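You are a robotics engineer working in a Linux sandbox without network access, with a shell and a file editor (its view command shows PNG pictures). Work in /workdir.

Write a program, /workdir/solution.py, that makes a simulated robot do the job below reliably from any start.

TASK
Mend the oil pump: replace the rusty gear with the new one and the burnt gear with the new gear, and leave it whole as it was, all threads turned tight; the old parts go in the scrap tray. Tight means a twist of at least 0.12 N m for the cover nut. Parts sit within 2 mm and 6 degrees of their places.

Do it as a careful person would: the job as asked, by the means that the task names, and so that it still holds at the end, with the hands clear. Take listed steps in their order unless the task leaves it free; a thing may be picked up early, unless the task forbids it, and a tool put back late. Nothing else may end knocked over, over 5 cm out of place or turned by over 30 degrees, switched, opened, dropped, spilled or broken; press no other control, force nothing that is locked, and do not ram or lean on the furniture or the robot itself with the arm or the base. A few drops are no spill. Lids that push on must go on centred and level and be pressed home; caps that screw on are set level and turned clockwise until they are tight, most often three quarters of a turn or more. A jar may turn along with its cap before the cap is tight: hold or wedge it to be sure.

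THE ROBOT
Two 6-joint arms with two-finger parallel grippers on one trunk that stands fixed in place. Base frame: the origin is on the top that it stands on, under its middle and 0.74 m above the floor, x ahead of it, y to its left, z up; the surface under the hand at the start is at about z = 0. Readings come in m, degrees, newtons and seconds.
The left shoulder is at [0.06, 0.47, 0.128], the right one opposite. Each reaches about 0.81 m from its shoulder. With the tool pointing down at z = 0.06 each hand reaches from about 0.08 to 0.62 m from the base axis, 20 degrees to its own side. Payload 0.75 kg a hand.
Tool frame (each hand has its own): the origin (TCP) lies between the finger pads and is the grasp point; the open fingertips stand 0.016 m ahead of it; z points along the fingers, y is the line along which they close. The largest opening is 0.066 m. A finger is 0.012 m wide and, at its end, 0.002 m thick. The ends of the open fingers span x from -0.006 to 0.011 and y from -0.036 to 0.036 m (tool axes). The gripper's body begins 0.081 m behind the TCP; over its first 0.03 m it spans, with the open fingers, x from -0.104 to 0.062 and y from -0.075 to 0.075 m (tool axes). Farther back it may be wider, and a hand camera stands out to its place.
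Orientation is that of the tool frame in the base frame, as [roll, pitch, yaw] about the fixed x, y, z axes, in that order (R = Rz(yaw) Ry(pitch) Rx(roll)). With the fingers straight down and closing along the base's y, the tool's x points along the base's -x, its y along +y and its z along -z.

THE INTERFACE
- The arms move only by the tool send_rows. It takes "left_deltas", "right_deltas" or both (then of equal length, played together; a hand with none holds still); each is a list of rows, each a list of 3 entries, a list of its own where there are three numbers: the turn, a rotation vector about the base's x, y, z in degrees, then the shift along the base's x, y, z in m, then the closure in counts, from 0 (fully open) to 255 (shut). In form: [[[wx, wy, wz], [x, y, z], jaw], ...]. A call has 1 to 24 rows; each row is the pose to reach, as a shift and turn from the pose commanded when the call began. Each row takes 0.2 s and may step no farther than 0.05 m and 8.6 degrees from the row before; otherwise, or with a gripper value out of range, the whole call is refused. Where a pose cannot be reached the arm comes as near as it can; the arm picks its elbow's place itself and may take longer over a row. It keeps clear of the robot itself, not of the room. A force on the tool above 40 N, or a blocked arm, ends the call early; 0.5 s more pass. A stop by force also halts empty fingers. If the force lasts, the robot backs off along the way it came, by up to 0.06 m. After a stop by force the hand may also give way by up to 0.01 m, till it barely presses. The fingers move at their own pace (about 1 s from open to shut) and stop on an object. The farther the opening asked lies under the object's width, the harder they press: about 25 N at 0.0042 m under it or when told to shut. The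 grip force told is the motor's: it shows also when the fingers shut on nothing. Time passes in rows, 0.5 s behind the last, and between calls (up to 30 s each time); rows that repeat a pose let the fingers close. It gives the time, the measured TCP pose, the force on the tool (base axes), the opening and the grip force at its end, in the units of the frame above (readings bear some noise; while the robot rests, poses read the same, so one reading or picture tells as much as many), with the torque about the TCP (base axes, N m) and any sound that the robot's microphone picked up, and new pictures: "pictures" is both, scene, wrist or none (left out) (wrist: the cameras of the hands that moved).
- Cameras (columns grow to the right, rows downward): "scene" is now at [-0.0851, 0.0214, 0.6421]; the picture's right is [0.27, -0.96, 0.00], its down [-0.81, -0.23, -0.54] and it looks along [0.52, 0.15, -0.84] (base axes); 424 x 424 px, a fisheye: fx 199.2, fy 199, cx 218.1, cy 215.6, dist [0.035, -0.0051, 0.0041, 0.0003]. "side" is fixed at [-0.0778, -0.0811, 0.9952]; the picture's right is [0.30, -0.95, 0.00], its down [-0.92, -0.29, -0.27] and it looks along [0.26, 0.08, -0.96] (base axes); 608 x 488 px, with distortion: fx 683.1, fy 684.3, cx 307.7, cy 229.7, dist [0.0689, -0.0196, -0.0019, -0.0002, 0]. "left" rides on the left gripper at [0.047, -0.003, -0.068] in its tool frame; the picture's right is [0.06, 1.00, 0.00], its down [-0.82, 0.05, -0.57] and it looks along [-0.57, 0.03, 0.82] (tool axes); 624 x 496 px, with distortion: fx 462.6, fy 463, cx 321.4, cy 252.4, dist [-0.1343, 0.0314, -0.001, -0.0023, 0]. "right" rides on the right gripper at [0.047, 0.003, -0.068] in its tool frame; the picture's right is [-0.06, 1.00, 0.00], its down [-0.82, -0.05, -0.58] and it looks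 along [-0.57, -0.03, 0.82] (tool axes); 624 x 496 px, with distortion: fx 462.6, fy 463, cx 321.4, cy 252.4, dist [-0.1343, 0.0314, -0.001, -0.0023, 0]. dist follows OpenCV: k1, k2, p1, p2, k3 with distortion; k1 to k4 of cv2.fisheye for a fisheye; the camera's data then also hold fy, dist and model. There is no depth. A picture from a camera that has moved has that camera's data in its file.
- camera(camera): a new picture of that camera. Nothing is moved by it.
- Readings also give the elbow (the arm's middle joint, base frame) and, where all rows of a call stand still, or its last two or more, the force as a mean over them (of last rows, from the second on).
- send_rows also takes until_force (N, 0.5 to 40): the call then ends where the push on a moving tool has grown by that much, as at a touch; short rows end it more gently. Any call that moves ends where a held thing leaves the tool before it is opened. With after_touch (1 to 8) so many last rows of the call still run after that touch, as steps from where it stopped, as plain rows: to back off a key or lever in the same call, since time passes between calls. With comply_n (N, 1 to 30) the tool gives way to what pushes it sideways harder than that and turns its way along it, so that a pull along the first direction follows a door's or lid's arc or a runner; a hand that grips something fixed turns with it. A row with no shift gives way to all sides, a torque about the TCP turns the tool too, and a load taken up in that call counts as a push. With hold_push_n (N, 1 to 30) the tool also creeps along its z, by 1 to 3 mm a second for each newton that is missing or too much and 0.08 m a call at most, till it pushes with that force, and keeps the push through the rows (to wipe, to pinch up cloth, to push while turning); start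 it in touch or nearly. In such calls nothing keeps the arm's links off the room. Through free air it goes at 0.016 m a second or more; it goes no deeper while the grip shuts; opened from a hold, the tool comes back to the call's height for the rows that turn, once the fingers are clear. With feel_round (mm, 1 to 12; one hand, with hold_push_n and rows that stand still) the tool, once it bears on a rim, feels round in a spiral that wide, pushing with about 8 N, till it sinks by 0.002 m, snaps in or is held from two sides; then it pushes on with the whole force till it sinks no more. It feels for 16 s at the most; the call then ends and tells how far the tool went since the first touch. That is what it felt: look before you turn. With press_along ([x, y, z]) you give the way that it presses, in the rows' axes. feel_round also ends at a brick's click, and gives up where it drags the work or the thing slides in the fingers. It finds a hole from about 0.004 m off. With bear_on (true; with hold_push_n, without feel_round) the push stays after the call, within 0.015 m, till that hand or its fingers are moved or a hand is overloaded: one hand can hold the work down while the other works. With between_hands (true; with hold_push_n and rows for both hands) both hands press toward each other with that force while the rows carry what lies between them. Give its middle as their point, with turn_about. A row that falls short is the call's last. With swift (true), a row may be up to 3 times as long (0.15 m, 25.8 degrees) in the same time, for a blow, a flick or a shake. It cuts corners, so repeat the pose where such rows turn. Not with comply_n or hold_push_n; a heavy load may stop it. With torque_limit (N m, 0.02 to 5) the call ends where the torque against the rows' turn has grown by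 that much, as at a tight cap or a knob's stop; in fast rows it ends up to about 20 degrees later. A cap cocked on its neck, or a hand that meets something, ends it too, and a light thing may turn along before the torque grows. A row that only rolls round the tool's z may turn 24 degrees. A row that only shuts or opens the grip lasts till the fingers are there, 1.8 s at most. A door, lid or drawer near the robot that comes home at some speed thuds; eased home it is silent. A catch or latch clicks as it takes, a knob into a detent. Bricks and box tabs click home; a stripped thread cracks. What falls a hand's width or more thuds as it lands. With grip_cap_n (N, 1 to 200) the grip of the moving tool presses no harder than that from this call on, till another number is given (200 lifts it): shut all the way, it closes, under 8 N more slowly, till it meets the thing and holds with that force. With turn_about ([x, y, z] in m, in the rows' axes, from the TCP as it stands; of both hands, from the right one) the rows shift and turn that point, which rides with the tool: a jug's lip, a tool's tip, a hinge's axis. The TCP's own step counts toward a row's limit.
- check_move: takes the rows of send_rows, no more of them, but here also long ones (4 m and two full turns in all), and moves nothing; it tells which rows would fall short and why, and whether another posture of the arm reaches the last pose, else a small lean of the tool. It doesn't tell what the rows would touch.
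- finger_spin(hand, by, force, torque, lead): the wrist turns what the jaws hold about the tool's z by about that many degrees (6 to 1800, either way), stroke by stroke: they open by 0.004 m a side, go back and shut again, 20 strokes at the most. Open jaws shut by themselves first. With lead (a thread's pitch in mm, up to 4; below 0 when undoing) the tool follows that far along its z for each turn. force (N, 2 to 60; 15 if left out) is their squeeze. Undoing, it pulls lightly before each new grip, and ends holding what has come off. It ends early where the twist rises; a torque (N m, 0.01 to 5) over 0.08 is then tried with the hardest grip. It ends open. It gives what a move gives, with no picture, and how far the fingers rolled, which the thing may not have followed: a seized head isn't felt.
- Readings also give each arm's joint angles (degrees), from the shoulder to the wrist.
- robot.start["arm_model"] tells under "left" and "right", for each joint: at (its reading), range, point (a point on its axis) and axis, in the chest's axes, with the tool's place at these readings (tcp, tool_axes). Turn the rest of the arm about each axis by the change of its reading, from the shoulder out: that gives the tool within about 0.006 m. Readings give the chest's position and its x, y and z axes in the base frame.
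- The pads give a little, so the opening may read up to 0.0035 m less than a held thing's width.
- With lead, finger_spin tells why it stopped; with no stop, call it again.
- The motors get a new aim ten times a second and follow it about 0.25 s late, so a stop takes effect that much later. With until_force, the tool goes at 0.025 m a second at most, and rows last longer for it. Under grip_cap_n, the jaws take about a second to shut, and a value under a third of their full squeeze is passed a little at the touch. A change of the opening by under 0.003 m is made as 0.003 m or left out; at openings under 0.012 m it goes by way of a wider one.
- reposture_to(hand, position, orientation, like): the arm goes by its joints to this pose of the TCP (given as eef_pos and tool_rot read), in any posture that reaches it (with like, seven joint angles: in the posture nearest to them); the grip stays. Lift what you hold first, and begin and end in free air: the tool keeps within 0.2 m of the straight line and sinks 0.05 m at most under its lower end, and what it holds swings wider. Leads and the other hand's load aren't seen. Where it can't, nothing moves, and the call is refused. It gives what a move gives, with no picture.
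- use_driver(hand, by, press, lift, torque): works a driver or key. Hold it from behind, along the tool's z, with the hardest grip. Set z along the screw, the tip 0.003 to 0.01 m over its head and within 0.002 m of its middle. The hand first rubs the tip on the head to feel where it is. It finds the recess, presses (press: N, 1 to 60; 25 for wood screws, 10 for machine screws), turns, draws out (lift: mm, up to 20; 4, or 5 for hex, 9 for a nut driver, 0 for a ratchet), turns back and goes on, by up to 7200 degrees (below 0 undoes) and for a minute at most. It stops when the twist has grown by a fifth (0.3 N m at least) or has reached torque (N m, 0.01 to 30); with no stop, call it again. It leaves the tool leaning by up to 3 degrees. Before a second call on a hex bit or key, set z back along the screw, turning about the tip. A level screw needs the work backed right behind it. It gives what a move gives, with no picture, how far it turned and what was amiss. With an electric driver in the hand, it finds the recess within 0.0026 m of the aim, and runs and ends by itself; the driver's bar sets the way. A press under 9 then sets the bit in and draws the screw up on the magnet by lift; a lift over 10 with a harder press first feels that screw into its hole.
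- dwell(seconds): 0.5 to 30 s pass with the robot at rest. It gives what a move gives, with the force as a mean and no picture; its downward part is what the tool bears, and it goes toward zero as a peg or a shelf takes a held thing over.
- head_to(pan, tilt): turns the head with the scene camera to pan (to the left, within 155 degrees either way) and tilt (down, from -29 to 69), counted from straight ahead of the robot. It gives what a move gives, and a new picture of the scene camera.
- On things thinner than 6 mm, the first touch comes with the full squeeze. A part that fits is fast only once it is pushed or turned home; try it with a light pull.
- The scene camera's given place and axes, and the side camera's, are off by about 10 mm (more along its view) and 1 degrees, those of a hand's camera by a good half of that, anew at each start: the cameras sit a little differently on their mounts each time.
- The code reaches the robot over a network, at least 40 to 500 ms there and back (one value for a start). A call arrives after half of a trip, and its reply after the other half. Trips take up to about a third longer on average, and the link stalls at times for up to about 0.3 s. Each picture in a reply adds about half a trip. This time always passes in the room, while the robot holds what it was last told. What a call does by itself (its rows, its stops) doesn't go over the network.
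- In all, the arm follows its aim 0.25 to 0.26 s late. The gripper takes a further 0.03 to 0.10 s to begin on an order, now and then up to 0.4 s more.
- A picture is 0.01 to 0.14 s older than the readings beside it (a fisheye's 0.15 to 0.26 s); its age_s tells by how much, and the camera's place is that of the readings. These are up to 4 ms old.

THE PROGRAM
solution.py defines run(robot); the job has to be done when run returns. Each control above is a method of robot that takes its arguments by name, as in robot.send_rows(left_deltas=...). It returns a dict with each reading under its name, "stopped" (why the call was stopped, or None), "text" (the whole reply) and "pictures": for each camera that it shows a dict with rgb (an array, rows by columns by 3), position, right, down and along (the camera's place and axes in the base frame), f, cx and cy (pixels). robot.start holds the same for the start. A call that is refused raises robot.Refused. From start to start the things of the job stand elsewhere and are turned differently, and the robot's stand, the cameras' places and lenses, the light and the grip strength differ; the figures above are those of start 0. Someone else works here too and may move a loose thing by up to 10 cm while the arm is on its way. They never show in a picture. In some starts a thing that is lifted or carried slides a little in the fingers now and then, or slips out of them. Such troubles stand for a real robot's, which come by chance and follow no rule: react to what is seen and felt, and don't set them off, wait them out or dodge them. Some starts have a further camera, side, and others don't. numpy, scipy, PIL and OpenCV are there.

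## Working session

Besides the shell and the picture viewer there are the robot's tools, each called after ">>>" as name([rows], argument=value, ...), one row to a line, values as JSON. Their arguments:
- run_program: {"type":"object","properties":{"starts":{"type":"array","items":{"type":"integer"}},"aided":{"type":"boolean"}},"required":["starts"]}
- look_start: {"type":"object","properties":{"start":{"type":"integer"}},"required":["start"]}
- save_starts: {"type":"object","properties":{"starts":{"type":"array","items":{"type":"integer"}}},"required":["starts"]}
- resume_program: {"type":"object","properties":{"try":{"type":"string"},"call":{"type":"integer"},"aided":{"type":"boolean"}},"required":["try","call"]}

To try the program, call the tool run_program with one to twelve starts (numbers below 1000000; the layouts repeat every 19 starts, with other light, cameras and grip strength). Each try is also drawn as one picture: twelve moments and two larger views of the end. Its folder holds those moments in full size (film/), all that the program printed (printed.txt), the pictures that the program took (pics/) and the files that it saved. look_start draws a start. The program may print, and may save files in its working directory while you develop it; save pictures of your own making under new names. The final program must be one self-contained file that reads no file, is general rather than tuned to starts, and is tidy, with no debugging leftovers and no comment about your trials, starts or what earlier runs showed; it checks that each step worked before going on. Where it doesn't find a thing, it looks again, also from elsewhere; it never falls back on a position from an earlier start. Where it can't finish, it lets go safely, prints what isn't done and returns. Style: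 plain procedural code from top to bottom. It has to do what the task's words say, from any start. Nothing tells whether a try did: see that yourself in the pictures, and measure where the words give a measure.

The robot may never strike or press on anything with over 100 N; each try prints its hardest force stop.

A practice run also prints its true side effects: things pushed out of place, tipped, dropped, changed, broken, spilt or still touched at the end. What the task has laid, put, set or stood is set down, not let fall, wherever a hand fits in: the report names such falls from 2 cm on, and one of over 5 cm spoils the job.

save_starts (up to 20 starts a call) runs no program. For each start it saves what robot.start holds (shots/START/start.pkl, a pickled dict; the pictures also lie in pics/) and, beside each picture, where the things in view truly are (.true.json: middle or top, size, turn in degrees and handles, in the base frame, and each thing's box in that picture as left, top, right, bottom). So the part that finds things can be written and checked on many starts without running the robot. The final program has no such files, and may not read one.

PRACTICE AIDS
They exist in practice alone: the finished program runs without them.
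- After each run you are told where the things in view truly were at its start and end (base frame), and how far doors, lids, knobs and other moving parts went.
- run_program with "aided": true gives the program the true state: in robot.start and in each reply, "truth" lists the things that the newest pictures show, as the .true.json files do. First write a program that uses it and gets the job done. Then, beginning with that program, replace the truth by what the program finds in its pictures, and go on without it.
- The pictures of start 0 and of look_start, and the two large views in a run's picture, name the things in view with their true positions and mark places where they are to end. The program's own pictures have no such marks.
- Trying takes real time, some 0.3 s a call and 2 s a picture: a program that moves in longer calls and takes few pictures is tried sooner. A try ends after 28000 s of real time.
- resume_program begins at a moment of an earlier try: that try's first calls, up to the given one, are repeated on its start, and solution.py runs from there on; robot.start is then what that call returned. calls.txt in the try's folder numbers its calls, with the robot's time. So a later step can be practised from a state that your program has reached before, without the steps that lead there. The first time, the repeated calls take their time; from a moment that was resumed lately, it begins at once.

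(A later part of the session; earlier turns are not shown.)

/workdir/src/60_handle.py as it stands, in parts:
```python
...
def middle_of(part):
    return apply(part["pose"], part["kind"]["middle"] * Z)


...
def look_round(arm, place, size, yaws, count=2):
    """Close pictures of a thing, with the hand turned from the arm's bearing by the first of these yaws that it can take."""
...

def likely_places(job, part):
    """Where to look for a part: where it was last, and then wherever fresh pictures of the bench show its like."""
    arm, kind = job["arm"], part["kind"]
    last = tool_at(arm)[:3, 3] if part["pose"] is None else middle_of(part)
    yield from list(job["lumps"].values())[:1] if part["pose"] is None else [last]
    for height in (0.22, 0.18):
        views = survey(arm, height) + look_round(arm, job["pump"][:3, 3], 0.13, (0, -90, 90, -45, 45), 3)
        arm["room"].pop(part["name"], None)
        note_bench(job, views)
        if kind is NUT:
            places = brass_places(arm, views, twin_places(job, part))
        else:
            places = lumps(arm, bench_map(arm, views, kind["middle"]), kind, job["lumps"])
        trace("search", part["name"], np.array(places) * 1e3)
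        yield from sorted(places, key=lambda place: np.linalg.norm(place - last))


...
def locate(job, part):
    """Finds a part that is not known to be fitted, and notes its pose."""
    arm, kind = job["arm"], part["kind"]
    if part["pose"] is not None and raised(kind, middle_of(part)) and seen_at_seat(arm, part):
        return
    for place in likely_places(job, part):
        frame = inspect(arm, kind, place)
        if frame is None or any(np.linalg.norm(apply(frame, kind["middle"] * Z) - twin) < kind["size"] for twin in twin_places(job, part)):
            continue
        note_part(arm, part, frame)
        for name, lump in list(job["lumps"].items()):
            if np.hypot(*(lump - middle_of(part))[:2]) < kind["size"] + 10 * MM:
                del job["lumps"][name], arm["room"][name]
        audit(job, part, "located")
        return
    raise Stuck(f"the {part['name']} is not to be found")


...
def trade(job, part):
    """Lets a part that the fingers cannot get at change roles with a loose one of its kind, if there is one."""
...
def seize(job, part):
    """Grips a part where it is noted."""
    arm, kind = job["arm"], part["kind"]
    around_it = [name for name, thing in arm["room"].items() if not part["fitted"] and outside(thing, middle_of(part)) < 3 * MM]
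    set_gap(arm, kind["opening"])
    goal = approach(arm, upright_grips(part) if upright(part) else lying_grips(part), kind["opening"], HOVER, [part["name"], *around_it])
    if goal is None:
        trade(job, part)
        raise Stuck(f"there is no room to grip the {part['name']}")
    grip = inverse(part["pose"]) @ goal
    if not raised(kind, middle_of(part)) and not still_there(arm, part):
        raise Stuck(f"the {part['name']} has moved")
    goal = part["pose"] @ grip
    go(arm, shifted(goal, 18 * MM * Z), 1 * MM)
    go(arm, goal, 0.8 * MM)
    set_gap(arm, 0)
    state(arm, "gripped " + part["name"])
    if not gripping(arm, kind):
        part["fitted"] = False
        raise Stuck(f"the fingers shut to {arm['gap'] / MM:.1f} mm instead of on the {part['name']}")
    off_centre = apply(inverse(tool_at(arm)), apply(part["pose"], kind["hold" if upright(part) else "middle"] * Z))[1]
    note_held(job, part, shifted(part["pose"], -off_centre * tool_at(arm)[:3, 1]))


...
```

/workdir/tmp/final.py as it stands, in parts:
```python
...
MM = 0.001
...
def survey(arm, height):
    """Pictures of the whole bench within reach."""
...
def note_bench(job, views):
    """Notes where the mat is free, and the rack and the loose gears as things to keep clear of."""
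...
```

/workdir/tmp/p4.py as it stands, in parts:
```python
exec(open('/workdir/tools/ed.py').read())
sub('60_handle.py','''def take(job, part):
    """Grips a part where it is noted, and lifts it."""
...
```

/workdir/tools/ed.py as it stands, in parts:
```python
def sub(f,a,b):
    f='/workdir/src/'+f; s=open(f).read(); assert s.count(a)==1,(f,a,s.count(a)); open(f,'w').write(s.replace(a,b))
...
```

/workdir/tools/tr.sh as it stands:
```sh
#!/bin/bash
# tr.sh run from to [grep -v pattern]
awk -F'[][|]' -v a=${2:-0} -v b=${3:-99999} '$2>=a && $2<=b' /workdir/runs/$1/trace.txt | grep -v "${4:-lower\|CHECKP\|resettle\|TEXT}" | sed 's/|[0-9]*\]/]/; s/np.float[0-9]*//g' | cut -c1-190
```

```bash
cd /workdir && cat src/55_survey.py src/45_room.py && cat tools/ed.py
```

```text
# ---------------------------------------------------------------- finding the things on the bench

LOOKOUTS = ((-5, 0.18, -15), (-5, 0.34, -15), (20, 0.34, -15), (25, 0.18, -15), (45, 0.32, -15), (60, 0.18, -15),
            (95, 0.18, -15), (110, 0.3, -15), (88, 0.33, -15), (66, 0.34, -15), (75, 0.48, 5))      # bearing, reach, lean


def tuck(arm):
    """Draws a hand straight back from whatever stands ahead, then to its own side."""
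    side, (_, y, z) = np.sign(arm["points"][0, 1]), tool_at(arm)[:3, 3]
    restate(arm, hand_pose((0.24, y + 0.03 * side, np.clip(z + 0.01, 0.245, 0.28)), 0))
    glide(arm, hand_pose((0.26, 0.47 * side, 0.24), 0))


def spot_leaflet(view):
    """The leaflet's pose from its white outline; None if it is not in the picture."""
    rim = along(LEAFLET_FACE, 35 * MM)[0]
    outward = unit(rim - LEAFLET_FACE.mean(0))
    places = np.mgrid[0.2:0.7:0.01, -0.35:0.35:0.01, 0:1].reshape(3, -1).T
    best = (0.0, None)
    for yaw in np.arange(-32, 33, 4) * DEG:
        inner, outer = (sample(view["layers"]["white"], project(view, places[:, None] + (rim + step * outward) @ turn(yaw * Z).T))
                        for step in (-8 * MM, 14 * MM))
        scores = np.clip((inner - outer) / (inner + outer + 10), -0.2, 0.2).mean(1)
        best = max(best, (scores.max(), flat_pose(*places[scores.argmax()], yaw)), key=lambda entry: entry[0])
    if best[0] < 0.1:
        return None
    found = fit([view], leaflet_shape, best[1], [0.02, 0.02, 0.01, 0.02, 0.02, 0.1], (6, 4, 3))
    trace("leaflet", best[0], found["share"])
    return flat_pose(*found["pose"][:2, 3], 0, yaw_of(found["pose"]))


def find_leaflet(robot):
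    for pan, tilt in ((-5, 50), (15, 60), (-25, 60)):
        picture = robot.head_to(pan=pan, tilt=tilt)["pictures"]["scene"]
        leaflet = spot_leaflet(make_view(picture, camera_pose(picture)))
        if leaflet is not None:
            return leaflet
    return None


def survey(arm, height):
    """Pictures of the whole bench within reach."""
    views = []
    for bearing, reach, lean in LOOKOUTS:
        goals = (polar_pose(bearing, reach - back, height, 0, lean) for back in (0, 0.04, 0.08))
        if any(room_at(arm, goal) > 15 * MM and try_travel(arm, goal) for goal in goals):
            open_wide(arm)
            views.append(look(arm))
    return views


def note_pump_bulk(arm, pump, top):
    body = np.vstack([OUTLINE, OUTLINE + top * Z, PORTS])
    arm["room"]["pump"] = solid(apply(pump, body), 1 * MM)
    arm["room"]["plate"] = solid(apply(pump, np.vstack([box((0, 0), 70 * MM, 85 * MM, z) for z in (0, 15 * MM)])), 2 * MM)
    for index, stud in enumerate(STUDS):
        arm["room"][f"stud {index + 1}"] = solid(apply(pump, post(stud, 4 * MM, COVER_FOOT, STUD_TOP)), 1 * MM)


def pump_sights(views):
    return [(view, found) for view, found in zip(views, map(spot_pump, views)) if found is not None]


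def find_pump(arm):
    """Looks over the bench, and closer at what is like the cover, until it sees the pump; gives its pose and the pictures."""
    views = []
    for height in (0.22, 0.18):
        views += survey(arm, height)
        arm["mat"] = mat_colour(views)
        if not arm["finger_sights"] and measure_fingers(arm, views):
            arm["mount"] = inverse(arm["finger_sights"][-1]["pose"])
        views = [place_view(arm, view) for view in views]
        sights = pump_sights(views)
        for place in lumps(arm, bench_map(arm, views, COVER_TOP), COVER):
            if not sights:
                views += look_round(arm, place + COVER_TOP * Z, 0.11, (0, -45, 45, 90, -90), 3)
                sights = pump_sights(views[-3:])
        trace("sights", len(views), [(round(s[1]["share"], 2), s[1]["count"]) for s in sights])
        if sights and arm["finger_sights"]:
            for view, found in sights:
                note_pump(arm, view, found)
            return calibrate(arm, sights[0][1]["pose"]), views
    raise Stuck("the pump is not to be found")


def note_leaflet(arm, leaflet, views):
    """Corrects the leaflet's pose by the hand camera's pictures, so that the arm may go nearer to it."""
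    views = [dict(view, hidden=screen(arm, view, ("pump", "pole"))) for view in views]
    found = fit(views, leaflet_shape, leaflet, [0.02, 0.02, 1e-4, 1e-4, 1e-4, 0.05], (60, 40, 25, 15, 8, 5, 3))
    trace("leaflet fit", found["share"], found["count"], difference(found["pose"], leaflet) * S6)
    if found["count"] > 40:
        arm["room"]["leaflet"] = solid(apply(found["pose"], LEAFLET), 10 * MM)


def note_bench(job, views):
    """Notes where the mat is free, and the rack and the loose gears as things to keep clear of."""
    arm = job["arm"]
    for name in ("rack", *job["lumps"]):
        arm["room"].pop(name, None)
    made_of = bench_map(arm, views, GEAR["middle"])
    job["free"] = cv2.morphologyEx(made_of["mat"].astype(np.uint8), cv2.MORPH_CLOSE, np.ones((3, 3))) > 0
    rack, halves = largest_patch(made_of["wood"] & made_of["on_mat"])
    if 15 * MM < halves[1] < 50 * MM and halves[0] < 100 * MM:
        arm["room"]["rack"] = solid(block(rack, halves, 20 * MM), 2 * MM)
    job["lumps"] = {f"lump {index}": place for index, place in enumerate(lumps(arm, made_of, GEAR))}
    for name, place in job["lumps"].items():
        arm["room"][name] = solid(post(place, 26 * MM, 0, GEAR_TOP), 4 * MM)
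    trace("bench: rack", None if rack is None else rack[:2, 3] * 1e3, halves * 1e3, "lumps", np.array(list(job["lumps"].values())) * 1e3)


def open_wide(arm):
    """Opens empty fingers fully, which clears the camera's view, if there is room for that."""
    if not len(arm["load"]) and arm["asked"] < FULL_GAP and clearances(arm, arm["q"], FULL_GAP, NO_LOAD).min() > 0:
        set_gap(arm, FULL_GAP)


def sights_of(arm, place):
    """Pictures of a far place, one after the other, from the sides that the arm can get to."""
    bearing = np.arctan2(*(place - SHOULDER)[1::-1])
    for swivel in (0, -30, 30):
        for distance, lean in itertools.product((0.3, 0.24), (10, 20, 0)):
            tool = hand_pose(np.zeros(3), bearing + swivel * DEG, lean * DEG)
            goal = shifted(tool, place - apply(tool @ arm["mount"], distance * Z))
            if room_at(arm, goal) > ROOMY and try_travel(arm, goal):
                open_wide(arm)
                yield look(arm)
                break


def note_tray(job, views):
    """Finds the tray in these pictures, or else with further ones."""
    arm = job["arm"]
    likely = job["tray"][:3, 3] - SHOULDER if "tray" in job else 0.68 * heading(78 * DEG)
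    further = (view for swing in (0, 12, -12, -24) for view in sights_of(arm, SHOULDER + turn(swing * DEG * Z) @ likely))
    while True:
        red = bench_map(arm, views, 0.6 * TRAY_RIM)["red"] if views else np.zeros(CELLS.shape[:2], bool)
        tray, halves = largest_patch(red)
        trace("tray", None if tray is None else tray[:2, 3] * 1e3, halves * 1e3, len(views))
        if (np.abs(halves - TRAY_HALVES - 8 * MM) < 14 * MM).all():
            job["tray"], arm["room"]["tray"] = tray, solid(block(tray, TRAY_HALVES, TRAY_RIM), 3 * MM)
            return
        views = [*views, next(further, None)]
        if views[-1] is None:
            raise Stuck("the scrap tray is not to be found")


def in_tray(job, gear):
    """Whether a fresh picture shows an old gear in the scrap tray."""
    inside = footprint(block(job["tray"], TRAY_HALVES, 0))
    for view in sights_of(job["arm"], job["tray"][:3, 3]):
        area = (bench_map(job["arm"], [view], 25 * MM)[gear["kind"]["stuff"]] & inside).sum() * CELL ** 2
        trace("in tray", gear["name"], area * 1e6)
        if area > 350 * MM ** 2:
            return True
    return False


def tray_in_place(job):
    """Whether a picture from just above the tray shows its red where it is noted, and not beside that."""
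    made_of = bench_map(job["arm"], [look(job["arm"])], 0.6 * TRAY_RIM)
    inside = footprint(block(job["tray"], TRAY_HALVES - 12 * MM, 0)) & made_of["seen"]
    beside = ~footprint(block(job["tray"], TRAY_HALVES + 28 * MM, 0))
    trace("tray check", inside.sum(), (made_of["red"] & inside).sum(), (made_of["red"] & beside).sum(), made_of["red"].sum())
    return (made_of["mat"] & inside).sum() <= 0.15 * inside.sum() and (made_of["red"] & beside).sum() <= 0.1 * made_of["red"].sum() + 20


# ---------------------------------------------------------------- keeping clear of things
# The arm is a set of balls (x, y, z, radius); the room is a dict of convex solids.
# The robot's own guard keeps the arm's foot out of the guard balls, which ride on the commanded pose.

HAND_BALLS = np.array([[-2, -43, -105, 32], [-2, 0, -105, 34], [-2, 43, -105, 32], [-81, 0, -115, 32], [-48, 0, -118, 18],
                       [50, 0, -80, 14], [-5, 0, -160, 32], [0, 0, -204, 32]]) * MM
FINGER_BALLS = np.array([[1, 1, 13, 3], [6.5, 1, 13, 3], [-2, 5, 2, 5], [7, 5, 2, 5], [1, 7, -10, 11], [0, 12, -25, 16],
                         [0, 19, -45, 22], [2, 20, -65, 24]]) * MM
SHOULDER = np.array([0.06, -0.47, 0.0])
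GUARD_BALLS = np.array([[-2.5, 33, -11, 134], [-2.5, -33, -11, 134], [27, 53, -38, 117], [27, -53, -38, 117]]) * MM
NO_LOAD = np.zeros((0, 4))
ROOMY, HOVER, MOST_LEAN = 10 * MM, 40 * MM, 45 * DEG
OVERHEAD = 56 * MM      # the height at which the hand passes over any loose part, wherever that has got to


def solid(points, margin):
    return dict(points=points, planes=np.unique(ConvexHull(points).equations.round(5), axis=0), margin=margin)


def outside(thing, points):
    """How far points lie outside a solid, at the least."""
    return (points @ thing["planes"][:, :3].T + thing["planes"][:, 3]).max(-1)


def struck(thing, eye, ways, margin, reach=np.inf):
    """Which of these lines from the eye, of so many times their length, run into a solid grown by a margin."""
    slopes = ways @ thing["planes"][:, :3].T + 1e-12
    meets = (margin - thing["planes"] @ np.r_[eye, 1]) / slopes
    return np.where(slopes < 0, meets, 0).max(1) < np.where(slopes > 0, meets, reach).min(1)


def robot_solids():
    return {"pole foot": solid(post((0, 0), 54 * MM, 0, 60 * MM), 6 * MM),
            "pole collar": solid(post((0, 0), 35 * MM, 0, 100 * MM), 6 * MM),
            "pole": solid(np.vstack([ring((-0.005, 0), 20 * MM, 0.08, 12), ring((-0.06, 0), 30 * MM, 0.55, 12)]), 10 * MM),
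            "base plate": solid(post(SHOULDER, 107 * MM, 0, 12 * MM), 3 * MM),
            "base": solid(post(SHOULDER, 67 * MM, 0, 78 * MM), 5 * MM),
            "shoulder": solid(post(SHOULDER, 52 * MM, 0, 190 * MM), 8 * MM),
            "left base": solid(post(SHOULDER * [1, -1, 1], 107 * MM, 0, 190 * MM), 5 * MM)}


def clearances(arm, q, gap, load, ignore=()):
    """How much room the arm and a load have at these joint readings: above the bench and beyond each solid's margin."""
    tool, changes = tool_at(arm, q), q + arm["offsets"] - arm["zero"]
    fingers = FINGER_BALLS + [0, gap / 2, 0, 0]
    hand = np.vstack([fingers, fingers * [1, -1, 1, 1], HAND_BALLS, load])
    upper_arm = turn(arm["axes"][0] * changes[0]) @ turn(arm["axes"][1] * changes[1]) @ (arm["points"][2] - arm["points"][1])
    forearm = np.linspace(arm["points"][1] + upper_arm, apply(tool, -WRIST * Z), 7)
    centres, radii = np.r_[apply(tool, hand[:, :3]), forearm], np.r_[hand[:, 3], np.full(7, 32 * MM)]
    guards = apply(chain(arm, q + SAG)[0], GUARD_BALLS[:, :3]) - SHOULDER - 19 * MM * Z
    found = [(centres[:, 2] - radii).min(), 0.4 * (np.linalg.norm(guards, axis=1) - GUARD_BALLS[:, 3]).min()]
    found += [(outside(thing, centres) - radii).min() - thing["margin"] for name, thing in arm["room"].items() if name not in ignore]
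    return np.array(found)


def clearance(arm, q):
    return clearances(arm, q, arm["gap"], arm["load"]).min()


def room_at(arm, goal):
    """The clearance at a pose of the tool; far below zero where that is out of reach."""
    q = joints_for(arm, goal)
    return -1.0 if q is None else clearance(arm, q)


def crowding(arm, goal, gap, ignore):
    """A cost of a pose and of the way down to it, which grows with near things, an awkward wrist and a straight elbow."""
    cost = 0.0
    for height in (0, HOVER / 2, HOVER):
        q = joints_for(arm, shifted(goal, height * Z))
        room = -np.ones(1) if q is None else clearances(arm, q, gap, NO_LOAD, ignore)
        if room.min() < 0:
            return np.inf
        cost += np.square(np.maximum(1 - room / (25 * MM), 0)).sum()
        cost += 0.1 * q[3] ** 2 + 0.02 * q[5] ** 2 + max(40 * DEG - q[4], 0) + 8 * max(46 * DEG - q[2], 0)
    return cost


def ranked(arm, options, gap, ignore):
    """Of pairs of a pose and its cost, the poses that have room, in the order of cost and crowding together."""
    queue = sorted((cost, index, False) for index, (_, cost) in enumerate(options))
    while queue and queue[0][0] < np.inf:
        cost, index, complete = heapq.heappop(queue)
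        if complete:
            yield options[index][0]
        else:
            heapq.heappush(queue, (cost + crowding(arm, options[index][0], gap, ignore), index, True))


def polar_pose(bearing, reach, height, swivel=0.0, lean=0.0):
    return hand_pose(SHOULDER + reach * heading(bearing * DEG) + height * Z, (bearing + swivel) * DEG, lean * DEG)


def route(arm, goal, floor):
    """The joint readings at the corners of a free way to the goal, above a floor but for its ends; None if there is none."""
    begin, end, start = arm["q"], joints_for(arm, goal), tool_at(arm)
    if end is None:
        return None
    need = min(ROOMY, clearance(arm, begin) - 1 * MM, clearance(arm, end) - 1 * MM)

    def passable(q):
        room = clearances(arm, q, arm["gap"], arm["load"])
        at_an_end = min(np.hypot(*(tool_at(arm, q) - frame)[:2, 3]) for frame in (start, goal)) < 15 * MM
        return within_limits(arm, q) and room.min() >= need and (at_an_end or room[0] >= floor)

    def free(a, b):
        return all(map(passable, line(arm, a, b)))

    if free(begin, end):
        return [end]
    stops = [polar_pose(bearing, reach, height) for bearing in (0, 30, 55, 80) for reach in (0.2, 0.32) for height in (0.16, 0.24)]
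    for here, there in ((start, goal), (goal, start)):
        for height in (0.03, 0.07, 0.13):
            place = here[:3, 3] + height * Z
            stops += [pose(place, here[:3, :3]), pose(place, there[:3, :3]), hand_pose(place, hand_yaw(here))]
    corners = [q for q in (joints_for(arm, stop) for stop in stops) if q is not None and clearance(arm, q) >= need]
    corners = np.array([begin, end, *corners])
    costs = np.linalg.norm((corners[:, None] - corners[None]) * [1, 1, 1, 0.5, 0.5, 0.25], axis=2) + 0.15
    checked = set()
    while True:
        before = dijkstra(costs, indices=1, return_predecessors=True)[1]
        if before[0] < 0:
            return None
        way = [0]
        while way[-1] != 1:
            way.append(before[way[-1]])
        for a, b in zip(way, way[1:]):
            if (a, b) not in checked and not free(corners[a], corners[b]):
                costs[a, b] = costs[b, a] = np.inf
                break
            checked.add((a, b))
        else:
            return list(corners[way[1:]])


def permitted(arm, corners):
    """Whether the robot's own guard lets the arm pass along these corners."""
    way = np.vstack([line(arm, a, b) for a, b in zip([arm["q"], *corners], corners)])
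    way = way[np.unique(np.linspace(0, len(way) - 1, 24).round().astype(int))]
    text = arm["robot"].check_move(**rows_for(arm, way + arm["rest"], [arm["asked"]] * len(way)))["text"]
    if "every row" not in text: trace("CHECK", text[:200])
    return "robot's body" not in text


def try_travel(arm, goal, beyond=None):
    """Moves the tool to a pose round all that is in the way; False, and no move, if it can't get there or on to beyond."""
    corners = route(arm, goal, OVERHEAD) or route(arm, goal, 0.0) if room_at(arm, goal) >= 0 else None
    if corners is None or not permitted(arm, corners if beyond is None else [*corners, joints_near(arm, beyond, corners[-1])]):
        return False
    for q in corners:
        follow(arm, q)
    if arm["adrift"]:
        restate(arm, chain(arm, arm["aim"])[0])
    return True


def travel(arm, goal):
    if not try_travel(arm, goal):
        raise Stuck("there is no free way for the arm")


def approach(arm, options, gap, height, ignore=()):
    """Takes the tool to a height above the best of these poses that it can get to; gives that pose, or None."""
    for goal in itertools.islice(ranked(arm, options, gap, ignore), 20):
        if try_travel(arm, shifted(goal, height * Z), shifted(goal, 3 * MM * unit(SHOULDER - goal[:3, 3]))):
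            return goal
    return None


def sub(f,a,b):
    f='/workdir/src/'+f; s=open(f).read(); assert s.count(a)==1,(f,a,s.count(a)); open(f,'w').write(s.replace(a,b))
def cut(f,a,b,new):
    """replace from marker a up to (not including) marker b (None: the end)"""
    f='/workdir/src/'+f; s=open(f).read(); assert s.count(a)==1,(f,a,s.count(a)); i=s.index(a); j=len(s) if b is None else s.index(b,i+1); open(f,'w').write(s[:i]+new+s[j:])
```

```bash
cd /workdir && cat src/52_map.py && tools/tr.sh 042_start12 1 100000 | grep -n -i "trouble\|located\|search" | head -40
```

```text
# ---------------------------------------------------------------- a map of the bench

CELL = 3 * MM
CELLS = np.mgrid[-0.15:0.72:CELL, -0.63:0.42:CELL, 0:1][..., 0].transpose(1, 2, 0)
TALL = ("leaflet", "pump", "pole foot", "pole collar", "pole", "base", "left base")
TINTS = dict(mat=((-0.13, 0.13), (-0.1, 0.1)), steel=((0.14, 0.6), (-0.22, 0.04)), burnt=((0.14, 0.7), (0.04, 0.4)),
             rust=((0.62, 1.1), (-0.5, -0.21)), brass=((0.22, 0.85), (-2, -0.41)), wood=((0.35, 0.61), (-0.41, -0.25)),
             red=((0.8, 3), (-0.3, 0.2)))       # for each stuff, the spans of its red and its blue tint
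TRAY_HALVES, TRAY_RIM, TRAY_FLOOR = np.array([85, 60]) * MM, 28 * MM, 4 * MM


def mat_colour(views):
    """The mat's red, green and blue, as shares of its green."""
    red, green, blue = np.reshape([view["smooth"][::4, ::4] for view in views], (-1, 3)).T
    teal = (red < 0.88 * green) & (blue > 0.88 * green) & (blue < 1.35 * green) & (green > 50)
    if teal.sum() < 1000:
        raise Stuck("the bench is not to be seen")
    return np.array([np.median(red[teal] / green[teal]), 1.0, np.median(blue[teal] / green[teal])])


def tints(view):
    """For each pixel, by how much it is redder and bluer than the mat."""
    logs = np.log(cv2.GaussianBlur(view["smooth"], (0, 0), 0.8) / view["mat"] + 5)
    return logs[..., ::2] - logs[..., 1:2]


def stuffs(tint):
    """What each pixel or cell is made of, to judge by its tint."""
    red, blue = tint[..., 0], tint[..., 1]
    return {name: (red > reds[0]) & (red < reds[1]) & (blue > blues[0]) & (blue < blues[1]) for name, (reds, blues) in TINTS.items()}


def screen(arm, view, names):
    """A mask of the fingers, their load and the named solids."""
    rows, columns = view["hidden"].shape
    ways = rays(view, np.mgrid[2:columns:4, 2:rows:4].reshape(2, -1).T - 0.5)
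    hit = np.zeros(len(ways), bool)
    for name in set(names) & set(arm["room"]):
        hit |= struck(arm["room"][name], view["pose"][:3, 3], ways, 3 * MM)
    mask = cv2.resize(hit.reshape(-1, len(range(2, rows, 4))).T.astype(np.uint8), (columns, rows)) | view["hidden"]
    for ball in arm["load"]:
        cover_up(view, mask, apply(view["tool"], ball[:3] + ball[3] * np.r_[np.eye(3), -np.eye(3)]))
    return mask


def bench_map(arm, views, height):
    """What each cell at this height is made of, by the median of the views that show it."""
    cells, layers = CELLS + height * Z, []
    for view in views:
        pixels, eye = project(view, cells), view["pose"][:3, 3]
        far = np.linalg.norm(cells - eye, axis=-1)
        seen = (pixels > 1).all(-1) & (pixels < np.array(view["hidden"].shape[::-1]) - 2).all(-1)
        seen &= ((cells - eye) @ view["pose"][:3, 2] > 0.6 * far) & (eye[2] > 0.45 * far)
        seen &= sample(screen(arm, view, TALL), pixels) == 0
        layers.append(np.where(seen[..., None], sample(tints(view), pixels), np.inf))
    layers = np.sort(layers, 0)
    count = np.isfinite(layers).sum(0)
    middle = np.take_along_axis(layers, (np.maximum(count - 1, 0) // 2)[None], 0)[0]
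    made_of = stuffs(np.where(count > 0, middle, np.nan))
    mat = np.argwhere(depth_in(made_of["mat"]) > 12 * MM)
    on_mat = footprint(CELLS[tuple(mat.T)], 6 * MM) if len(mat) > 2 else count[..., 0] < 0
    return dict(made_of, seen=count[..., 0] > 0, on_mat=on_mat)


def footprint(points, margin=0.0):
    """The cells under a convex thing."""
    mask = np.zeros(CELLS.shape[:2], np.uint8)
    hull = cv2.convexHull(((points[:, :2] - CELLS[0, 0, :2]) / CELL)[:, ::-1].round().astype(np.int32))
    cv2.fillConvexPoly(mask, hull, 1)
    return depth_in(mask == 0) <= margin


def depth_in(mask):
    """For each cell, how far it lies inside the mask."""
    return cv2.distanceTransform(mask.astype(np.uint8), cv2.DIST_L2, 5) * CELL


def largest_patch(mask):
    """The pose, long side along x, and the half sides of the rectangle round a mask's largest patch."""
    mask = cv2.morphologyEx(mask.astype(np.uint8), cv2.MORPH_OPEN, np.ones((3, 3)))
    _, labels, stats, _ = cv2.connectedComponentsWithStats(cv2.dilate(mask, np.ones((5, 5))))
    if len(stats) < 2:
        return None, np.zeros(2)
    points = CELLS[(labels == 1 + stats[1:, 4].argmax()) & (mask > 0)][:, :2]
    centre, sides, angle = cv2.minAreaRect((points / MM).astype(np.float32))
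    yaw = (angle + 90 * (sides[1] > sides[0])) * DEG
    return flat_pose(centre[0] * MM, centre[1] * MM, 0, yaw), (np.sort(sides)[::-1] * MM + CELL) / 2


def block(frame, halves, height):
    return apply(frame, np.vstack([box((0, 0), *halves, z) for z in (0, height)]))


def peaks(depth, least, apart):
    """The places of a map's peaks, highest first."""
    depth, places = depth.copy(), []
    while depth.max() > least:
        top = CELLS.reshape(-1, 3)[depth.argmax()]
        near = np.linalg.norm(CELLS - top, axis=-1) < apart
        places.append(CELLS[near & (depth > 0.8 * depth.max())].mean(0))
        depth[near] = 0
    return places


def lumps(arm, made_of, kind, ignore=()):
    """Places within reach, and off the known things, where a lump like a part of this kind lies."""
    stuff = made_of[kind["stuff"]].copy()
    for name, thing in arm["room"].items():
        if name not in ignore:
            stuff &= ~footprint(thing["points"], 3 * MM)
    span = np.hypot(*np.mgrid[-40:41, -40:41]) * CELL / kind["size"]
    surround = ((span > 1.1) & (span < 1.5)).astype(np.float32)
    alone = cv2.filter2D(stuff.astype(np.float32), -1, surround / surround.sum()) < 0.2
    in_reach = np.linalg.norm(CELLS - SHOULDER, axis=-1) < 0.66
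    return peaks(depth_in(stuff) * (alone & in_reach & made_of["on_mat"]), 0.275 * kind["size"], 1.1 * kind["size"])


def brass_places(arm, views, known):
    """Places where lines of sight to brass patches meet, the best confirmed first; lines to the known places don't count."""
    lines = [(view["pose"][:3, 3], unit(rays(view, spot[:2])[0])) for view in views for spot in brass_spots(view)]
    lines = [(eye, way) for eye, way in lines
             if way[2] < -0.3 and all(np.linalg.norm(np.cross(place - eye, way)) > 11 * MM for place in known)]
    eyes, ways = np.reshape(lines, (-1, 2, 3)).transpose(1, 0, 2)
    points = np.vstack([eyes + ways * (height - eyes[:, 2:]) / ways[:, 2:] for height in np.arange(6, 76, 2) * MM])
    apart = np.linalg.norm(np.cross(points[:, None] - eyes, ways), axis=2)
    votes = np.exp(-(apart / (4 * MM)) ** 2).sum(1) + 0.7 * (points[:, 2] < 7 * MM)
    if "leaflet" in arm["room"]:
        votes[outside(arm["room"]["leaflet"], points) < 5 * MM] = 0
    places = []
    while votes.max(initial=0) > 1.5:
        places.append(points[votes.argmax()])
        votes[(apart[:, apart[votes.argmax()] < 6 * MM] < 6 * MM).any(1)] = 0
    return [place for place in places if np.linalg.norm(place - SHOULDER) < 0.66]


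62:[423] TROUBLE stopped in row 2 (right hand): the held thing left the tool; the commanded pose is now the measured one stopped in row 2 (right hand): the held thing left the tool; the command
87:[562] AUDIT located new gear 1 at [ 226.21 -318. 23.38] err [-0.1 -0.1 -0.4] tilt 39/39
94:[608] AUDIT located new gear 1 at [ 204.17 -213.61 25.93] err [0. 0.6 0.1] tilt 0/0
124:[747] AUDIT located new gear 2 at [96.24 19.66 20.5 ] err [0.2 0.4 0.5] tilt 88/87
125:[748] TROUBLE there is no room to grip the new gear 2 None
132:[770] AUDIT located new gear 2 at [96.14 19.69 20.37] err [0.3 0.4 0.6] tilt 88/87
133:[771] TROUBLE there is no room to grip the new gear 2 None
141:[794] AUDIT located new gear 2 at [96.15 19.66 20.41] err [0.3 0.4 0.6] tilt 87/87
142:[795] TROUBLE there is no room to grip the new gear 2 None
151:[817] AUDIT located new gear 2 at [92.11 26.67 19.98] err [ 4.3 -6.6 1. ] tilt 92/87
152:[818] TROUBLE there is no room to grip the new gear 2 None
159:[841] AUDIT located new gear 2 at [92.21 26.45 19.9 ] err [ 4.2 -6.4 1.1] tilt 92/87
160:[842] TROUBLE there is no room to grip the new gear 2 None
171:[865] AUDIT located new gear 2 at [92.16 26.42 19.73] err [ 4.3 -6.4 1.3] tilt 93/87
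172:[866] TROUBLE there is no room to grip the new gear 2 None
181:[888] AUDIT located new gear 2 at [96.23 19.77 20.48] err [0.2 0.3 0.5] tilt 88/87
182:[889] TROUBLE there is no room to grip the new gear 2 None
191:[912] AUDIT located new gear 2 at [96.21 19.75 20.36] err [0.2 0.3 0.6] tilt 88/87
192:[913] TROUBLE there is no room to grip the new gear 2 None
```

```bash
cd /workdir && cp -r src src_bak_0715 && python - <<'E'
exec(open('tools/ed.py').read())
sub('60_handle.py','''def likely_places(job, part):
''','''def bench_views(job, height):
    """Fresh pictures of the bench and of what lies close by the pump."""
    return survey(job["arm"], height) + look_round(job["arm"], job["pump"][:3, 3], 0.13, (0, -90, 90, -45, 45), 3)


def likely_places(job, part):
''')
sub('60_handle.py','''        views = survey(arm, height) + look_round(arm, job["pump"][:3, 3], 0.13, (0, -90, 90, -45, 45), 3)
        arm["room"].pop''','''        views = bench_views(job, height)
        arm["room"].pop''')
sub('60_handle.py','''            if np.hypot(*(lump - middle_of(part))[:2]) < kind["size"] + 10 * MM:''','''            if lump is place or np.hypot(*(lump - middle_of(part))[:2]) < kind["size"] + 10 * MM:''')
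sub('60_handle.py','''    if goal is None:
        trade(job, part)
''','''    if goal is None:
        note_bench(job, bench_views(job, 0.22))
        trade(job, part)
''')
E
python tools/build.py exp/full.py 042_start12 s9 && grep -n "" runs/042_start12/calls.txt | sed -n 715,725p | cut -c1-160; cat exp/full.py; cat tools/build.py
```

```text
resume call 720
715:715 918.7 s send_rows
716:716 919.7 s send_rows
717:717 919.8 s check_move
718:718 922.0 s send_rows
719:719 923.9 s send_rows
720:720 924.6 s send_rows
721:721 924.9 s check_move
722:722 927.7 s send_rows
723:723 928.5 s send_rows
724:724 928.7 s check_move
725:725 933.1 s send_rows
def main(robot):
    if 'STATE' in globals(): job = restore(robot); first = job['next']
    else: job = make_job(robot); first = 0
    for k, step in enumerate(steps_of(job)):
        if k < first: continue
        if k == 2: note_truth(job)
        job['next'] = k; checkpoint('s%d' % (k - 1), job); trace('=== STEP', k - 1, step[0], 't', job['arm']['reply'].get('t'))
        if not persist(job, *step[1:]): trace('DONE FAILED at', step[0]); break
    else: trace('DONE ok')
    persist(job, let_go); persist(job, draw_back)
# build.py exp/x.py [run checkpoint [call]]   -> solution.py (dev build)
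import sys,glob,pickle,base64
s=''.join(open(f).read() for f in sorted(glob.glob('/workdir/src/[0-9]*.py')))
s=s.replace('\ndef run(robot):','\ndef run_final(robot):')
s+=open('/workdir/src/dev.py').read()+open('/workdir/exp/common.py').read()+open(sys.argv[1]).read()
if len(sys.argv)>2:
    c=pickle.load(open(f'/workdir/runs/{sys.argv[2]}/check.pkl','rb'))[sys.argv[3]]; call=c[0]
    if len(sys.argv)>4:
        argv=sys.argv; src=s; exec(open('/workdir/tools/env.py').read()); s=src
        call=int(argv[4]); arm=check(argv[2],argv[3])['arm']; aim=arm['aim']
        for e in load(argv[2]):
            if c[0]<e['call']<=call and e['tag']=='send_rows':
                r=e['args']['right_deltas'][-1]; take_reading(arm,e)
                aim=arm['q'] if e['stopped'] else solve(arm,nudged(chain(arm,aim)[0],np.r_[r[1],np.radians(r[0])]),arm['q']); asked=FULL_GAP*(1-r[2]/255)
        s+='\nAIM=%r\n'%((call,aim.tolist(),asked),)
    s+='\nSTATE=%r\n'%base64.b64encode(pickle.dumps(c)); print('resume call',call)
open('/workdir/solution.py','w').write(s); compile(s,'solution.py','exec')
```

>>> resume_program(try="042_start12", call=720, aided=true)

```text
start 12: the program ran to its end; ended at 1682 s after 538 calls; force stops 0; side effects: none; picture: runs/043_start12/film.png
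truly, at the start (base frame, m): new gear middle [0.226, -0.318, 0.023], turned 83.0 degrees; new gear middle [0.104, -0.035, 0.026], turned -123.0 degrees; pump cover middle [0.236, -0.02, 0.061], turned -90.0 degrees; cover nut middle [0.2, 0.027, 0.063], turned -90.0 degrees; cover nut middle [0.2, -0.067, 0.063], turned -90.0 degrees; cover nut middle [0.272, -0.02, 0.063], turned -90.0 degrees; scrap tray top [0.142, 0.17, 0.004], turned -73.0 degrees; gear rack middle [0.295, -0.262, 0.01], turned -106.0 degrees; leaflet middle [0.472, 0.101, 0.133], turned -82.0 degrees; scrap tray middle [0.142, 0.17, 0.014], turned -73.0 degrees; spanner middle [0.5, -0.42, 0.004], turned -30.0 degrees
truly, at the end (base frame, m): new gear middle [0.23, -0.002, 0.042], turned 161.0 degrees; new gear middle [0.23, -0.038, 0.042], turned -108.0 degrees; pump cover middle [0.235, -0.02, 0.061], turned -90.0 degrees; cover nut middle [0.2, 0.027, 0.063], turned 28.0 degrees; cover nut middle [0.2, -0.067, 0.063], turned 25.0 degrees; cover nut middle [0.272, -0.02, 0.063], turned 85.0 degrees; rusty gear middle [0.133, 0.212, 0.027], turned -125.0 degrees; burnt gear middle [0.145, 0.147, 0.027], turned -67.0 degrees; scrap tray top [0.142, 0.17, 0.004], turned -73.0 degrees; gear rack middle [0.295, -0.262, 0.01], turned -106.0 degrees; spanner middle [0.5, -0.42, 0.004], turned -30.0 degrees; scrap tray middle [0.142, 0.17, 0.014], turned -73.0 degrees
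[1255|535] DONE ok
```

```bash
cd /workdir && python tools/final.py && wc -l solution.py && cat tools/sum.sh && cat tools/ends.py
```

```text
unused top-level: []
flat_pose unused  undefined  shadows {'z'}
finger_shape unused {'eye'} undefined  shadows 
plate_edges unused  undefined  shadows {'z'}
cover_edges unused  undefined  shadows {'z'}
cover_shape unused  undefined  shadows {'z'}
gear_shape unused {'eye'} undefined  shadows 
leaflet_shape unused {'eye'} undefined  shadows 
block unused  undefined  shadows {'z'}
tuck unused  undefined  shadows {'z'}
note_pump_bulk unused  undefined  shadows {'z'}
whole_gear_shape unused  undefined  shadows {'piece', 'z'}
match unused  undefined  shadows {'piece'}
measure_hold unused  undefined  shadows {'z'}
recover unused  undefined  shadows {'z'}
lines 2148 longest 139
2148 solution.py
#!/bin/bash
# sum.sh RUNPREFIX : the notable lines of each run
for d in /workdir/runs/$1_*; do [ -f $d/trace.txt ] || continue; echo "== $(basename $d)"; python3 - $d <<'P'
import sys,re
o=[]
for l in open(sys.argv[1]+'/trace.txt'):
    m=re.match(r'\[\d+\|(\d+)\] (.*)',l.strip())
    if not m: continue
    i,t=m[1],m[2]; w=t.split()
    num=lambda k: float(w[k])
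    if t.startswith(('TROUBLE','TEXT','search','lying','DONE FAILED')): o.append(i+' '+t[:70])
    elif t.startswith('CHECK'): o.append(i+' CHECK')
    elif t.startswith('tight after'): o.append('T%s+%d'%(w[2],num(3)))
    elif t.startswith('free after'): o.append('F'+w[2])
    elif t.startswith('inserted'): o.append('ins%.0f'%num(-1))
    elif t.startswith('into tray'): o.append('tray%.0f'%num(2)+('/e%.0f/l%.0f'%(num(3),num(4)) if len(w)>3 else ''))
    elif t.startswith('in tray') and num(-1)<600: o.append(i+' '+t)
    elif t.startswith('set down') and (abs(num(-1))>4 or abs(num(-5))>1): o.append(i+' '+t)
    elif t.startswith('on stud'): o.append('stud'+re.sub(r'(\.\d)\d',r'\1',t[8:]))
    elif t.startswith(('standing','seated')) and num(1)<.75: o.append(i+' '+t[:18])
    elif t.startswith('hold') and float(re.search(r' (\d\.\d+) \d+ \[',t)[1])<.7: o.append(i+' '+t[:26])
    elif t.startswith('calibrated'): o.append('misfit'+w[-1])
print('; '.join(o)[:2500])
P
done
import sys,cv2,glob,os,numpy as np
ims=[]
for d in sorted(glob.glob(f'/workdir/runs/{sys.argv[1]}_start*')):
    if not os.path.exists(d+'/film.png'): continue
    im=cv2.imread(d+'/film.png')[720:960,150:490]; im=cv2.resize(im,None,fx=1.3,fy=1.3,interpolation=cv2.INTER_CUBIC)
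    f=sorted(glob.glob(d+'/film/*.png'))[-1]; s=cv2.imread(f); h,w=s.shape[:2]
    s=cv2.resize(s[int(h*.33):int(h*.88),int(w*.12):int(w*.9)],(im.shape[1],im.shape[0]),interpolation=cv2.INTER_CUBIC)
    cv2.putText(s,os.path.basename(d),(4,16),0,0.55,(0,255,255),2); ims.append(s)
while len(ims)%3: ims.append(np.zeros_like(ims[0]))
cv2.imwrite('/workdir/tmp/a.png',np.vstack([np.hstack(ims[i:i+3]) for i in range(0,len(ims),3)]))
```

>>> run_program(starts=[304,305,306,307,308,309])

```text
start 304: the program ran to its end; ended at 2182 s after 1325 calls; force stops 0; side effects: none; picture: runs/044_start304/film.png
truly, at the start (base frame, m): new gear middle [0.151, -0.031, 0.026], turned 170.0 degrees; new gear middle [0.433, -0.229, 0.02], turned 92.0 degrees; pump cover middle [0.286, -0.02, 0.061], turned -90.0 degrees; cover nut middle [0.25, 0.027, 0.063], turned -90.0 degrees; cover nut middle [0.25, -0.067, 0.063], turned -90.0 degrees; cover nut middle [0.322, -0.02, 0.063], turned -90.0 degrees; scrap tray top [0.248, 0.192, 0.004], turned -53.0 degrees; gear rack middle [0.344, -0.24, 0.01], turned -90.0 degrees; scrap tray middle [0.248, 0.192, 0.014], turned -53.0 degrees; leaflet middle [0.513, 0.06, 0.133], turned -95.0 degrees; spanner middle [0.55, -0.42, 0.004], turned -30.0 degrees
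truly, at the end (base frame, m): new gear middle [0.28, -0.038, 0.042], turned 143.0 degrees; new gear middle [0.28, -0.002, 0.042], turned 127.0 degrees; pump cover middle [0.287, -0.019, 0.061], turned -90.0 degrees; cover nut middle [0.25, 0.027, 0.063], turned -78.0 degrees; cover nut middle [0.25, -0.067, 0.063], turned 86.0 degrees; cover nut middle [0.322, -0.02, 0.063], turned 27.0 degrees; rusty gear middle [0.221, 0.223, 0.027], turned -154.0 degrees; burnt gear middle [0.269, 0.174, 0.027], turned -76.0 degrees; scrap tray top [0.248, 0.192, 0.004], turned -53.0 degrees; gear rack middle [0.344, -0.24, 0.01], turned -90.0 degrees; scrap tray middle [0.248, 0.192, 0.014], turned -53.0 degrees; spanner middle [0.55, -0.42, 0.004], turned -30.0 degrees
The pump is mended.

start 305: the program ran to its end; ended at 1898 s after 1295 calls; force stops 0; side effects: none; picture: runs/044_start305/film.png
truly, at the start (base frame, m): new gear middle [0.148, -0.071, 0.026], turned -86.0 degrees; new gear middle [0.155, -0.152, 0.026], turned 172.0 degrees; pump cover middle [0.236, 0.03, 0.061], turned -90.0 degrees; cover nut middle [0.2, 0.077, 0.063], turned -90.0 degrees; cover nut middle [0.2, -0.017, 0.063], turned -90.0 degrees; cover nut middle [0.272, 0.03, 0.063], turned -90.0 degrees; scrap tray top [0.157, 0.25, 0.004], turned -117.0 degrees; leaflet middle [0.495, -0.024, 0.133], turned -88.0 degrees; gear rack middle [0.295, -0.19, 0.01], turned -90.0 degrees; scrap tray middle [0.157, 0.25, 0.014], turned -117.0 degrees
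truly, at the end (base frame, m): new gear middle [0.23, 0.012, 0.042], turned -109.0 degrees; new gear middle [0.23, 0.048, 0.042], turned -164.0 degrees; pump cover middle [0.237, 0.031, 0.061], turned -90.0 degrees; cover nut middle [0.2, 0.077, 0.063], turned -9.0 degrees; cover nut middle [0.2, -0.017, 0.063], turned -154.0 degrees; cover nut middle [0.272, 0.03, 0.063], turned 26.0 degrees; rusty gear middle [0.164, 0.287, 0.027], turned -154.0 degrees; burnt gear middle [0.133, 0.228, 0.027], turned -47.0 degrees; scrap tray top [0.157, 0.25, 0.004], turned -117.0 degrees; scrap tray middle [0.157, 0.25, 0.014], turned -117.0 degrees; spanner middle [0.5, -0.37, 0.004], turned -30.0 degrees; gear rack middle [0.295, -0.19, 0.01], turned -90.0 degrees
Trouble: the nut 3 has slid in the fingers.
The pump is mended.

start 306: the program ran to its end; ended at 1677 s after 1154 calls; force stops 0; side effects: none; picture: runs/044_start306/film.png
truly, at the start (base frame, m): new gear middle [0.267, -0.372, 0.026], turned -173.0 degrees; new gear middle [0.379, -0.22, 0.026], turned -47.0 degrees; pump cover middle [0.236, -0.02, 0.061], turned -90.0 degrees; cover nut middle [0.2, 0.027, 0.063], turned -90.0 degrees; cover nut middle [0.2, -0.067, 0.063], turned -90.0 degrees; cover nut middle [0.272, -0.02, 0.063], turned -90.0 degrees; scrap tray top [0.193, 0.185, 0.004], turned -69.0 degrees; leaflet middle [0.483, 0.081, 0.133], turned -91.0 degrees; gear rack middle [0.295, -0.24, 0.01], turned -90.0 degrees; scrap tray middle [0.193, 0.185, 0.014], turned -69.0 degrees; spanner middle [0.5, -0.42, 0.004], turned -30.0 degrees
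truly, at the end (base frame, m): new gear middle [0.23, -0.038, 0.042], turned -145.0 degrees; new gear middle [0.23, -0.002, 0.042], turned 55.0 degrees; pump cover middle [0.236, -0.02, 0.061], turned -90.0 degrees; cover nut middle [0.2, 0.027, 0.063], turned 20.0 degrees; cover nut middle [0.2, -0.067, 0.063], turned 28.0 degrees; cover nut middle [0.272, -0.02, 0.063], turned 29.0 degrees; rusty gear middle [0.189, 0.225, 0.027], turned -149.0 degrees; burnt gear middle [0.204, 0.163, 0.027], turned -73.0 degrees; scrap tray top [0.193, 0.185, 0.004], turned -69.0 degrees; gear rack middle [0.295, -0.24, 0.01], turned -90.0 degrees; spanner middle [0.5, -0.42, 0.004], turned -30.0 degrees; scrap tray middle [0.193, 0.185, 0.014], turned -69.0 degrees
The pump is mended.

start 307: the program ran to its end; ended at 1382 s after 999 calls; force stops 0; side effects: none; picture: runs/044_start307/film.png
truly, at the start (base frame, m): new gear middle [0.177, -0.242, 0.026], turned -94.0 degrees; new gear middle [0.212, -0.419, 0.026], turned 168.0 degrees; pump cover middle [0.186, -0.07, 0.061], turned -90.0 degrees; cover nut middle [0.15, -0.023, 0.063], turned -90.0 degrees; cover nut middle [0.15, -0.117, 0.063], turned -90.0 degrees; cover nut middle [0.222, -0.07, 0.063], turned -90.0 degrees; scrap tray top [0.213, 0.152, 0.004], turned -84.0 degrees; leaflet middle [0.447, 0.055, 0.133], turned -97.0 degrees; scrap tray middle [0.213, 0.152, 0.014], turned -84.0 degrees; gear rack middle [0.245, -0.29, 0.01], turned -90.0 degrees; spanner middle [0.45, -0.47, 0.004], turned -30.0 degrees
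truly, at the end (base frame, m): new gear middle [0.18, -0.088, 0.042], turned -36.0 degrees; new gear middle [0.18, -0.052, 0.042], turned -89.0 degrees; pump cover middle [0.187, -0.07, 0.061], turned -90.0 degrees; cover nut middle [0.15, -0.023, 0.063], turned 84.0 degrees; cover nut middle [0.15, -0.117, 0.063], turned 84.0 degrees; cover nut middle [0.222, -0.07, 0.063], turned -33.0 degrees; rusty gear middle [0.22, 0.201, 0.027], turned -132.0 degrees; burnt gear middle [0.216, 0.127, 0.027], turned -38.0 degrees; scrap tray top [0.213, 0.153, 0.004], turned -84.0 degrees; gear rack middle [0.245, -0.29, 0.01], turned -90.0 degrees; spanner middle [0.45, -0.47, 0.004], turned -30.0 degrees; scrap tray middle [0.213, 0.153, 0.014], turned -84.0 degrees
The pump is mended.

start 308: the program ran to its end; ended at 1676 s after 976 calls; force stops 0; side effects: none; picture: runs/044_start308/film.png
truly, at the start (base frame, m): new gear middle [0.206, -0.408, 0.026], turned -166.0 degrees; new gear middle [0.102, -0.188, 0.026], turned 59.0 degrees; pump cover middle [0.236, -0.07, 0.061], turned -90.0 degrees; cover nut middle [0.2, -0.023, 0.063], turned -90.0 degrees; cover nut middle [0.2, -0.117, 0.063], turned -90.0 degrees; cover nut middle [0.272, -0.07, 0.063], turned -90.0 degrees; scrap tray top [0.276, 0.17, 0.004], turned -80.0 degrees; spanner middle [0.5, -0.47, 0.004], turned -30.0 degrees; gear rack middle [0.295, -0.29, 0.01], turned -90.0 degrees; leaflet middle [0.483, -0.029, 0.133], turned -96.0 degrees; scrap tray middle [0.276, 0.17, 0.014], turned -80.0 degrees
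truly, at the end (base frame, m): new gear middle [0.23, -0.088, 0.042], turned -144.0 degrees; new gear middle [0.23, -0.051, 0.042], turned 90.0 degrees; pump cover middle [0.237, -0.069, 0.061], turned -90.0 degrees; cover nut middle [0.2, -0.023, 0.063], turned 88.0 degrees; cover nut middle [0.2, -0.117, 0.063], turned 27.0 degrees; cover nut middle [0.272, -0.07, 0.063], turned 85.0 degrees; rusty gear middle [0.28, 0.214, 0.027], turned -156.0 degrees; burnt gear middle [0.285, 0.147, 0.027], turned -35.0 degrees; scrap tray top [0.276, 0.171, 0.004], turned -80.0 degrees; gear rack middle [0.295, -0.29, 0.01], turned -90.0 degrees; spanner middle [0.5, -0.47, 0.004], turned -30.0 degrees; scrap tray middle [0.276, 0.171, 0.014], turned -80.0 degrees
The pump is mended.

start 309: the program ran to its end; ended at 1402 s after 978 calls; force stops 0; side effects: none; picture: runs/044_start309/film.png
truly, at the start (base frame, m): new gear middle [0.149, -0.127, 0.026], turned 156.0 degrees; new gear middle [0.472, -0.271, 0.026], turned 108.0 degrees; pump cover middle [0.236, -0.07, 0.061], turned -90.0 degrees; cover nut middle [0.2, -0.023, 0.063], turned -90.0 degrees; cover nut middle [0.2, -0.117, 0.063], turned -90.0 degrees; cover nut middle [0.272, -0.07, 0.063], turned -90.0 degrees; scrap tray top [0.176, 0.165, 0.004], turned -115.0 degrees; leaflet middle [0.472, -0.002, 0.133], turned -84.0 degrees; gear rack middle [0.295, -0.29, 0.01], turned -90.0 degrees; scrap tray middle [0.176, 0.165, 0.014], turned -115.0 degrees; spanner middle [0.5, -0.47, 0.004], turned -30.0 degrees
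truly, at the end (base frame, m): new gear middle [0.23, -0.088, 0.042], turned -179.0 degrees; new gear middle [0.23, -0.052, 0.042], turned -90.0 degrees; pump cover middle [0.236, -0.069, 0.061], turned -90.0 degrees; cover nut middle [0.2, -0.023, 0.063], turned 26.0 degrees; cover nut middle [0.2, -0.117, 0.063], turned -96.0 degrees; cover nut middle [0.272, -0.07, 0.063], turned 26.0 degrees; rusty gear middle [0.193, 0.206, 0.027], turned -166.0 degrees; burnt gear middle [0.157, 0.147, 0.027], turned -63.0 degrees; scrap tray top [0.176, 0.165, 0.004], turned -115.0 degrees; gear rack middle [0.295, -0.29, 0.01], turned -90.0 degrees; spanner middle [0.5, -0.47, 0.004], turned -30.0 degrees; scrap tray middle [0.176, 0.165, 0.014], turned -115.0 degrees
The pump is mended.
```

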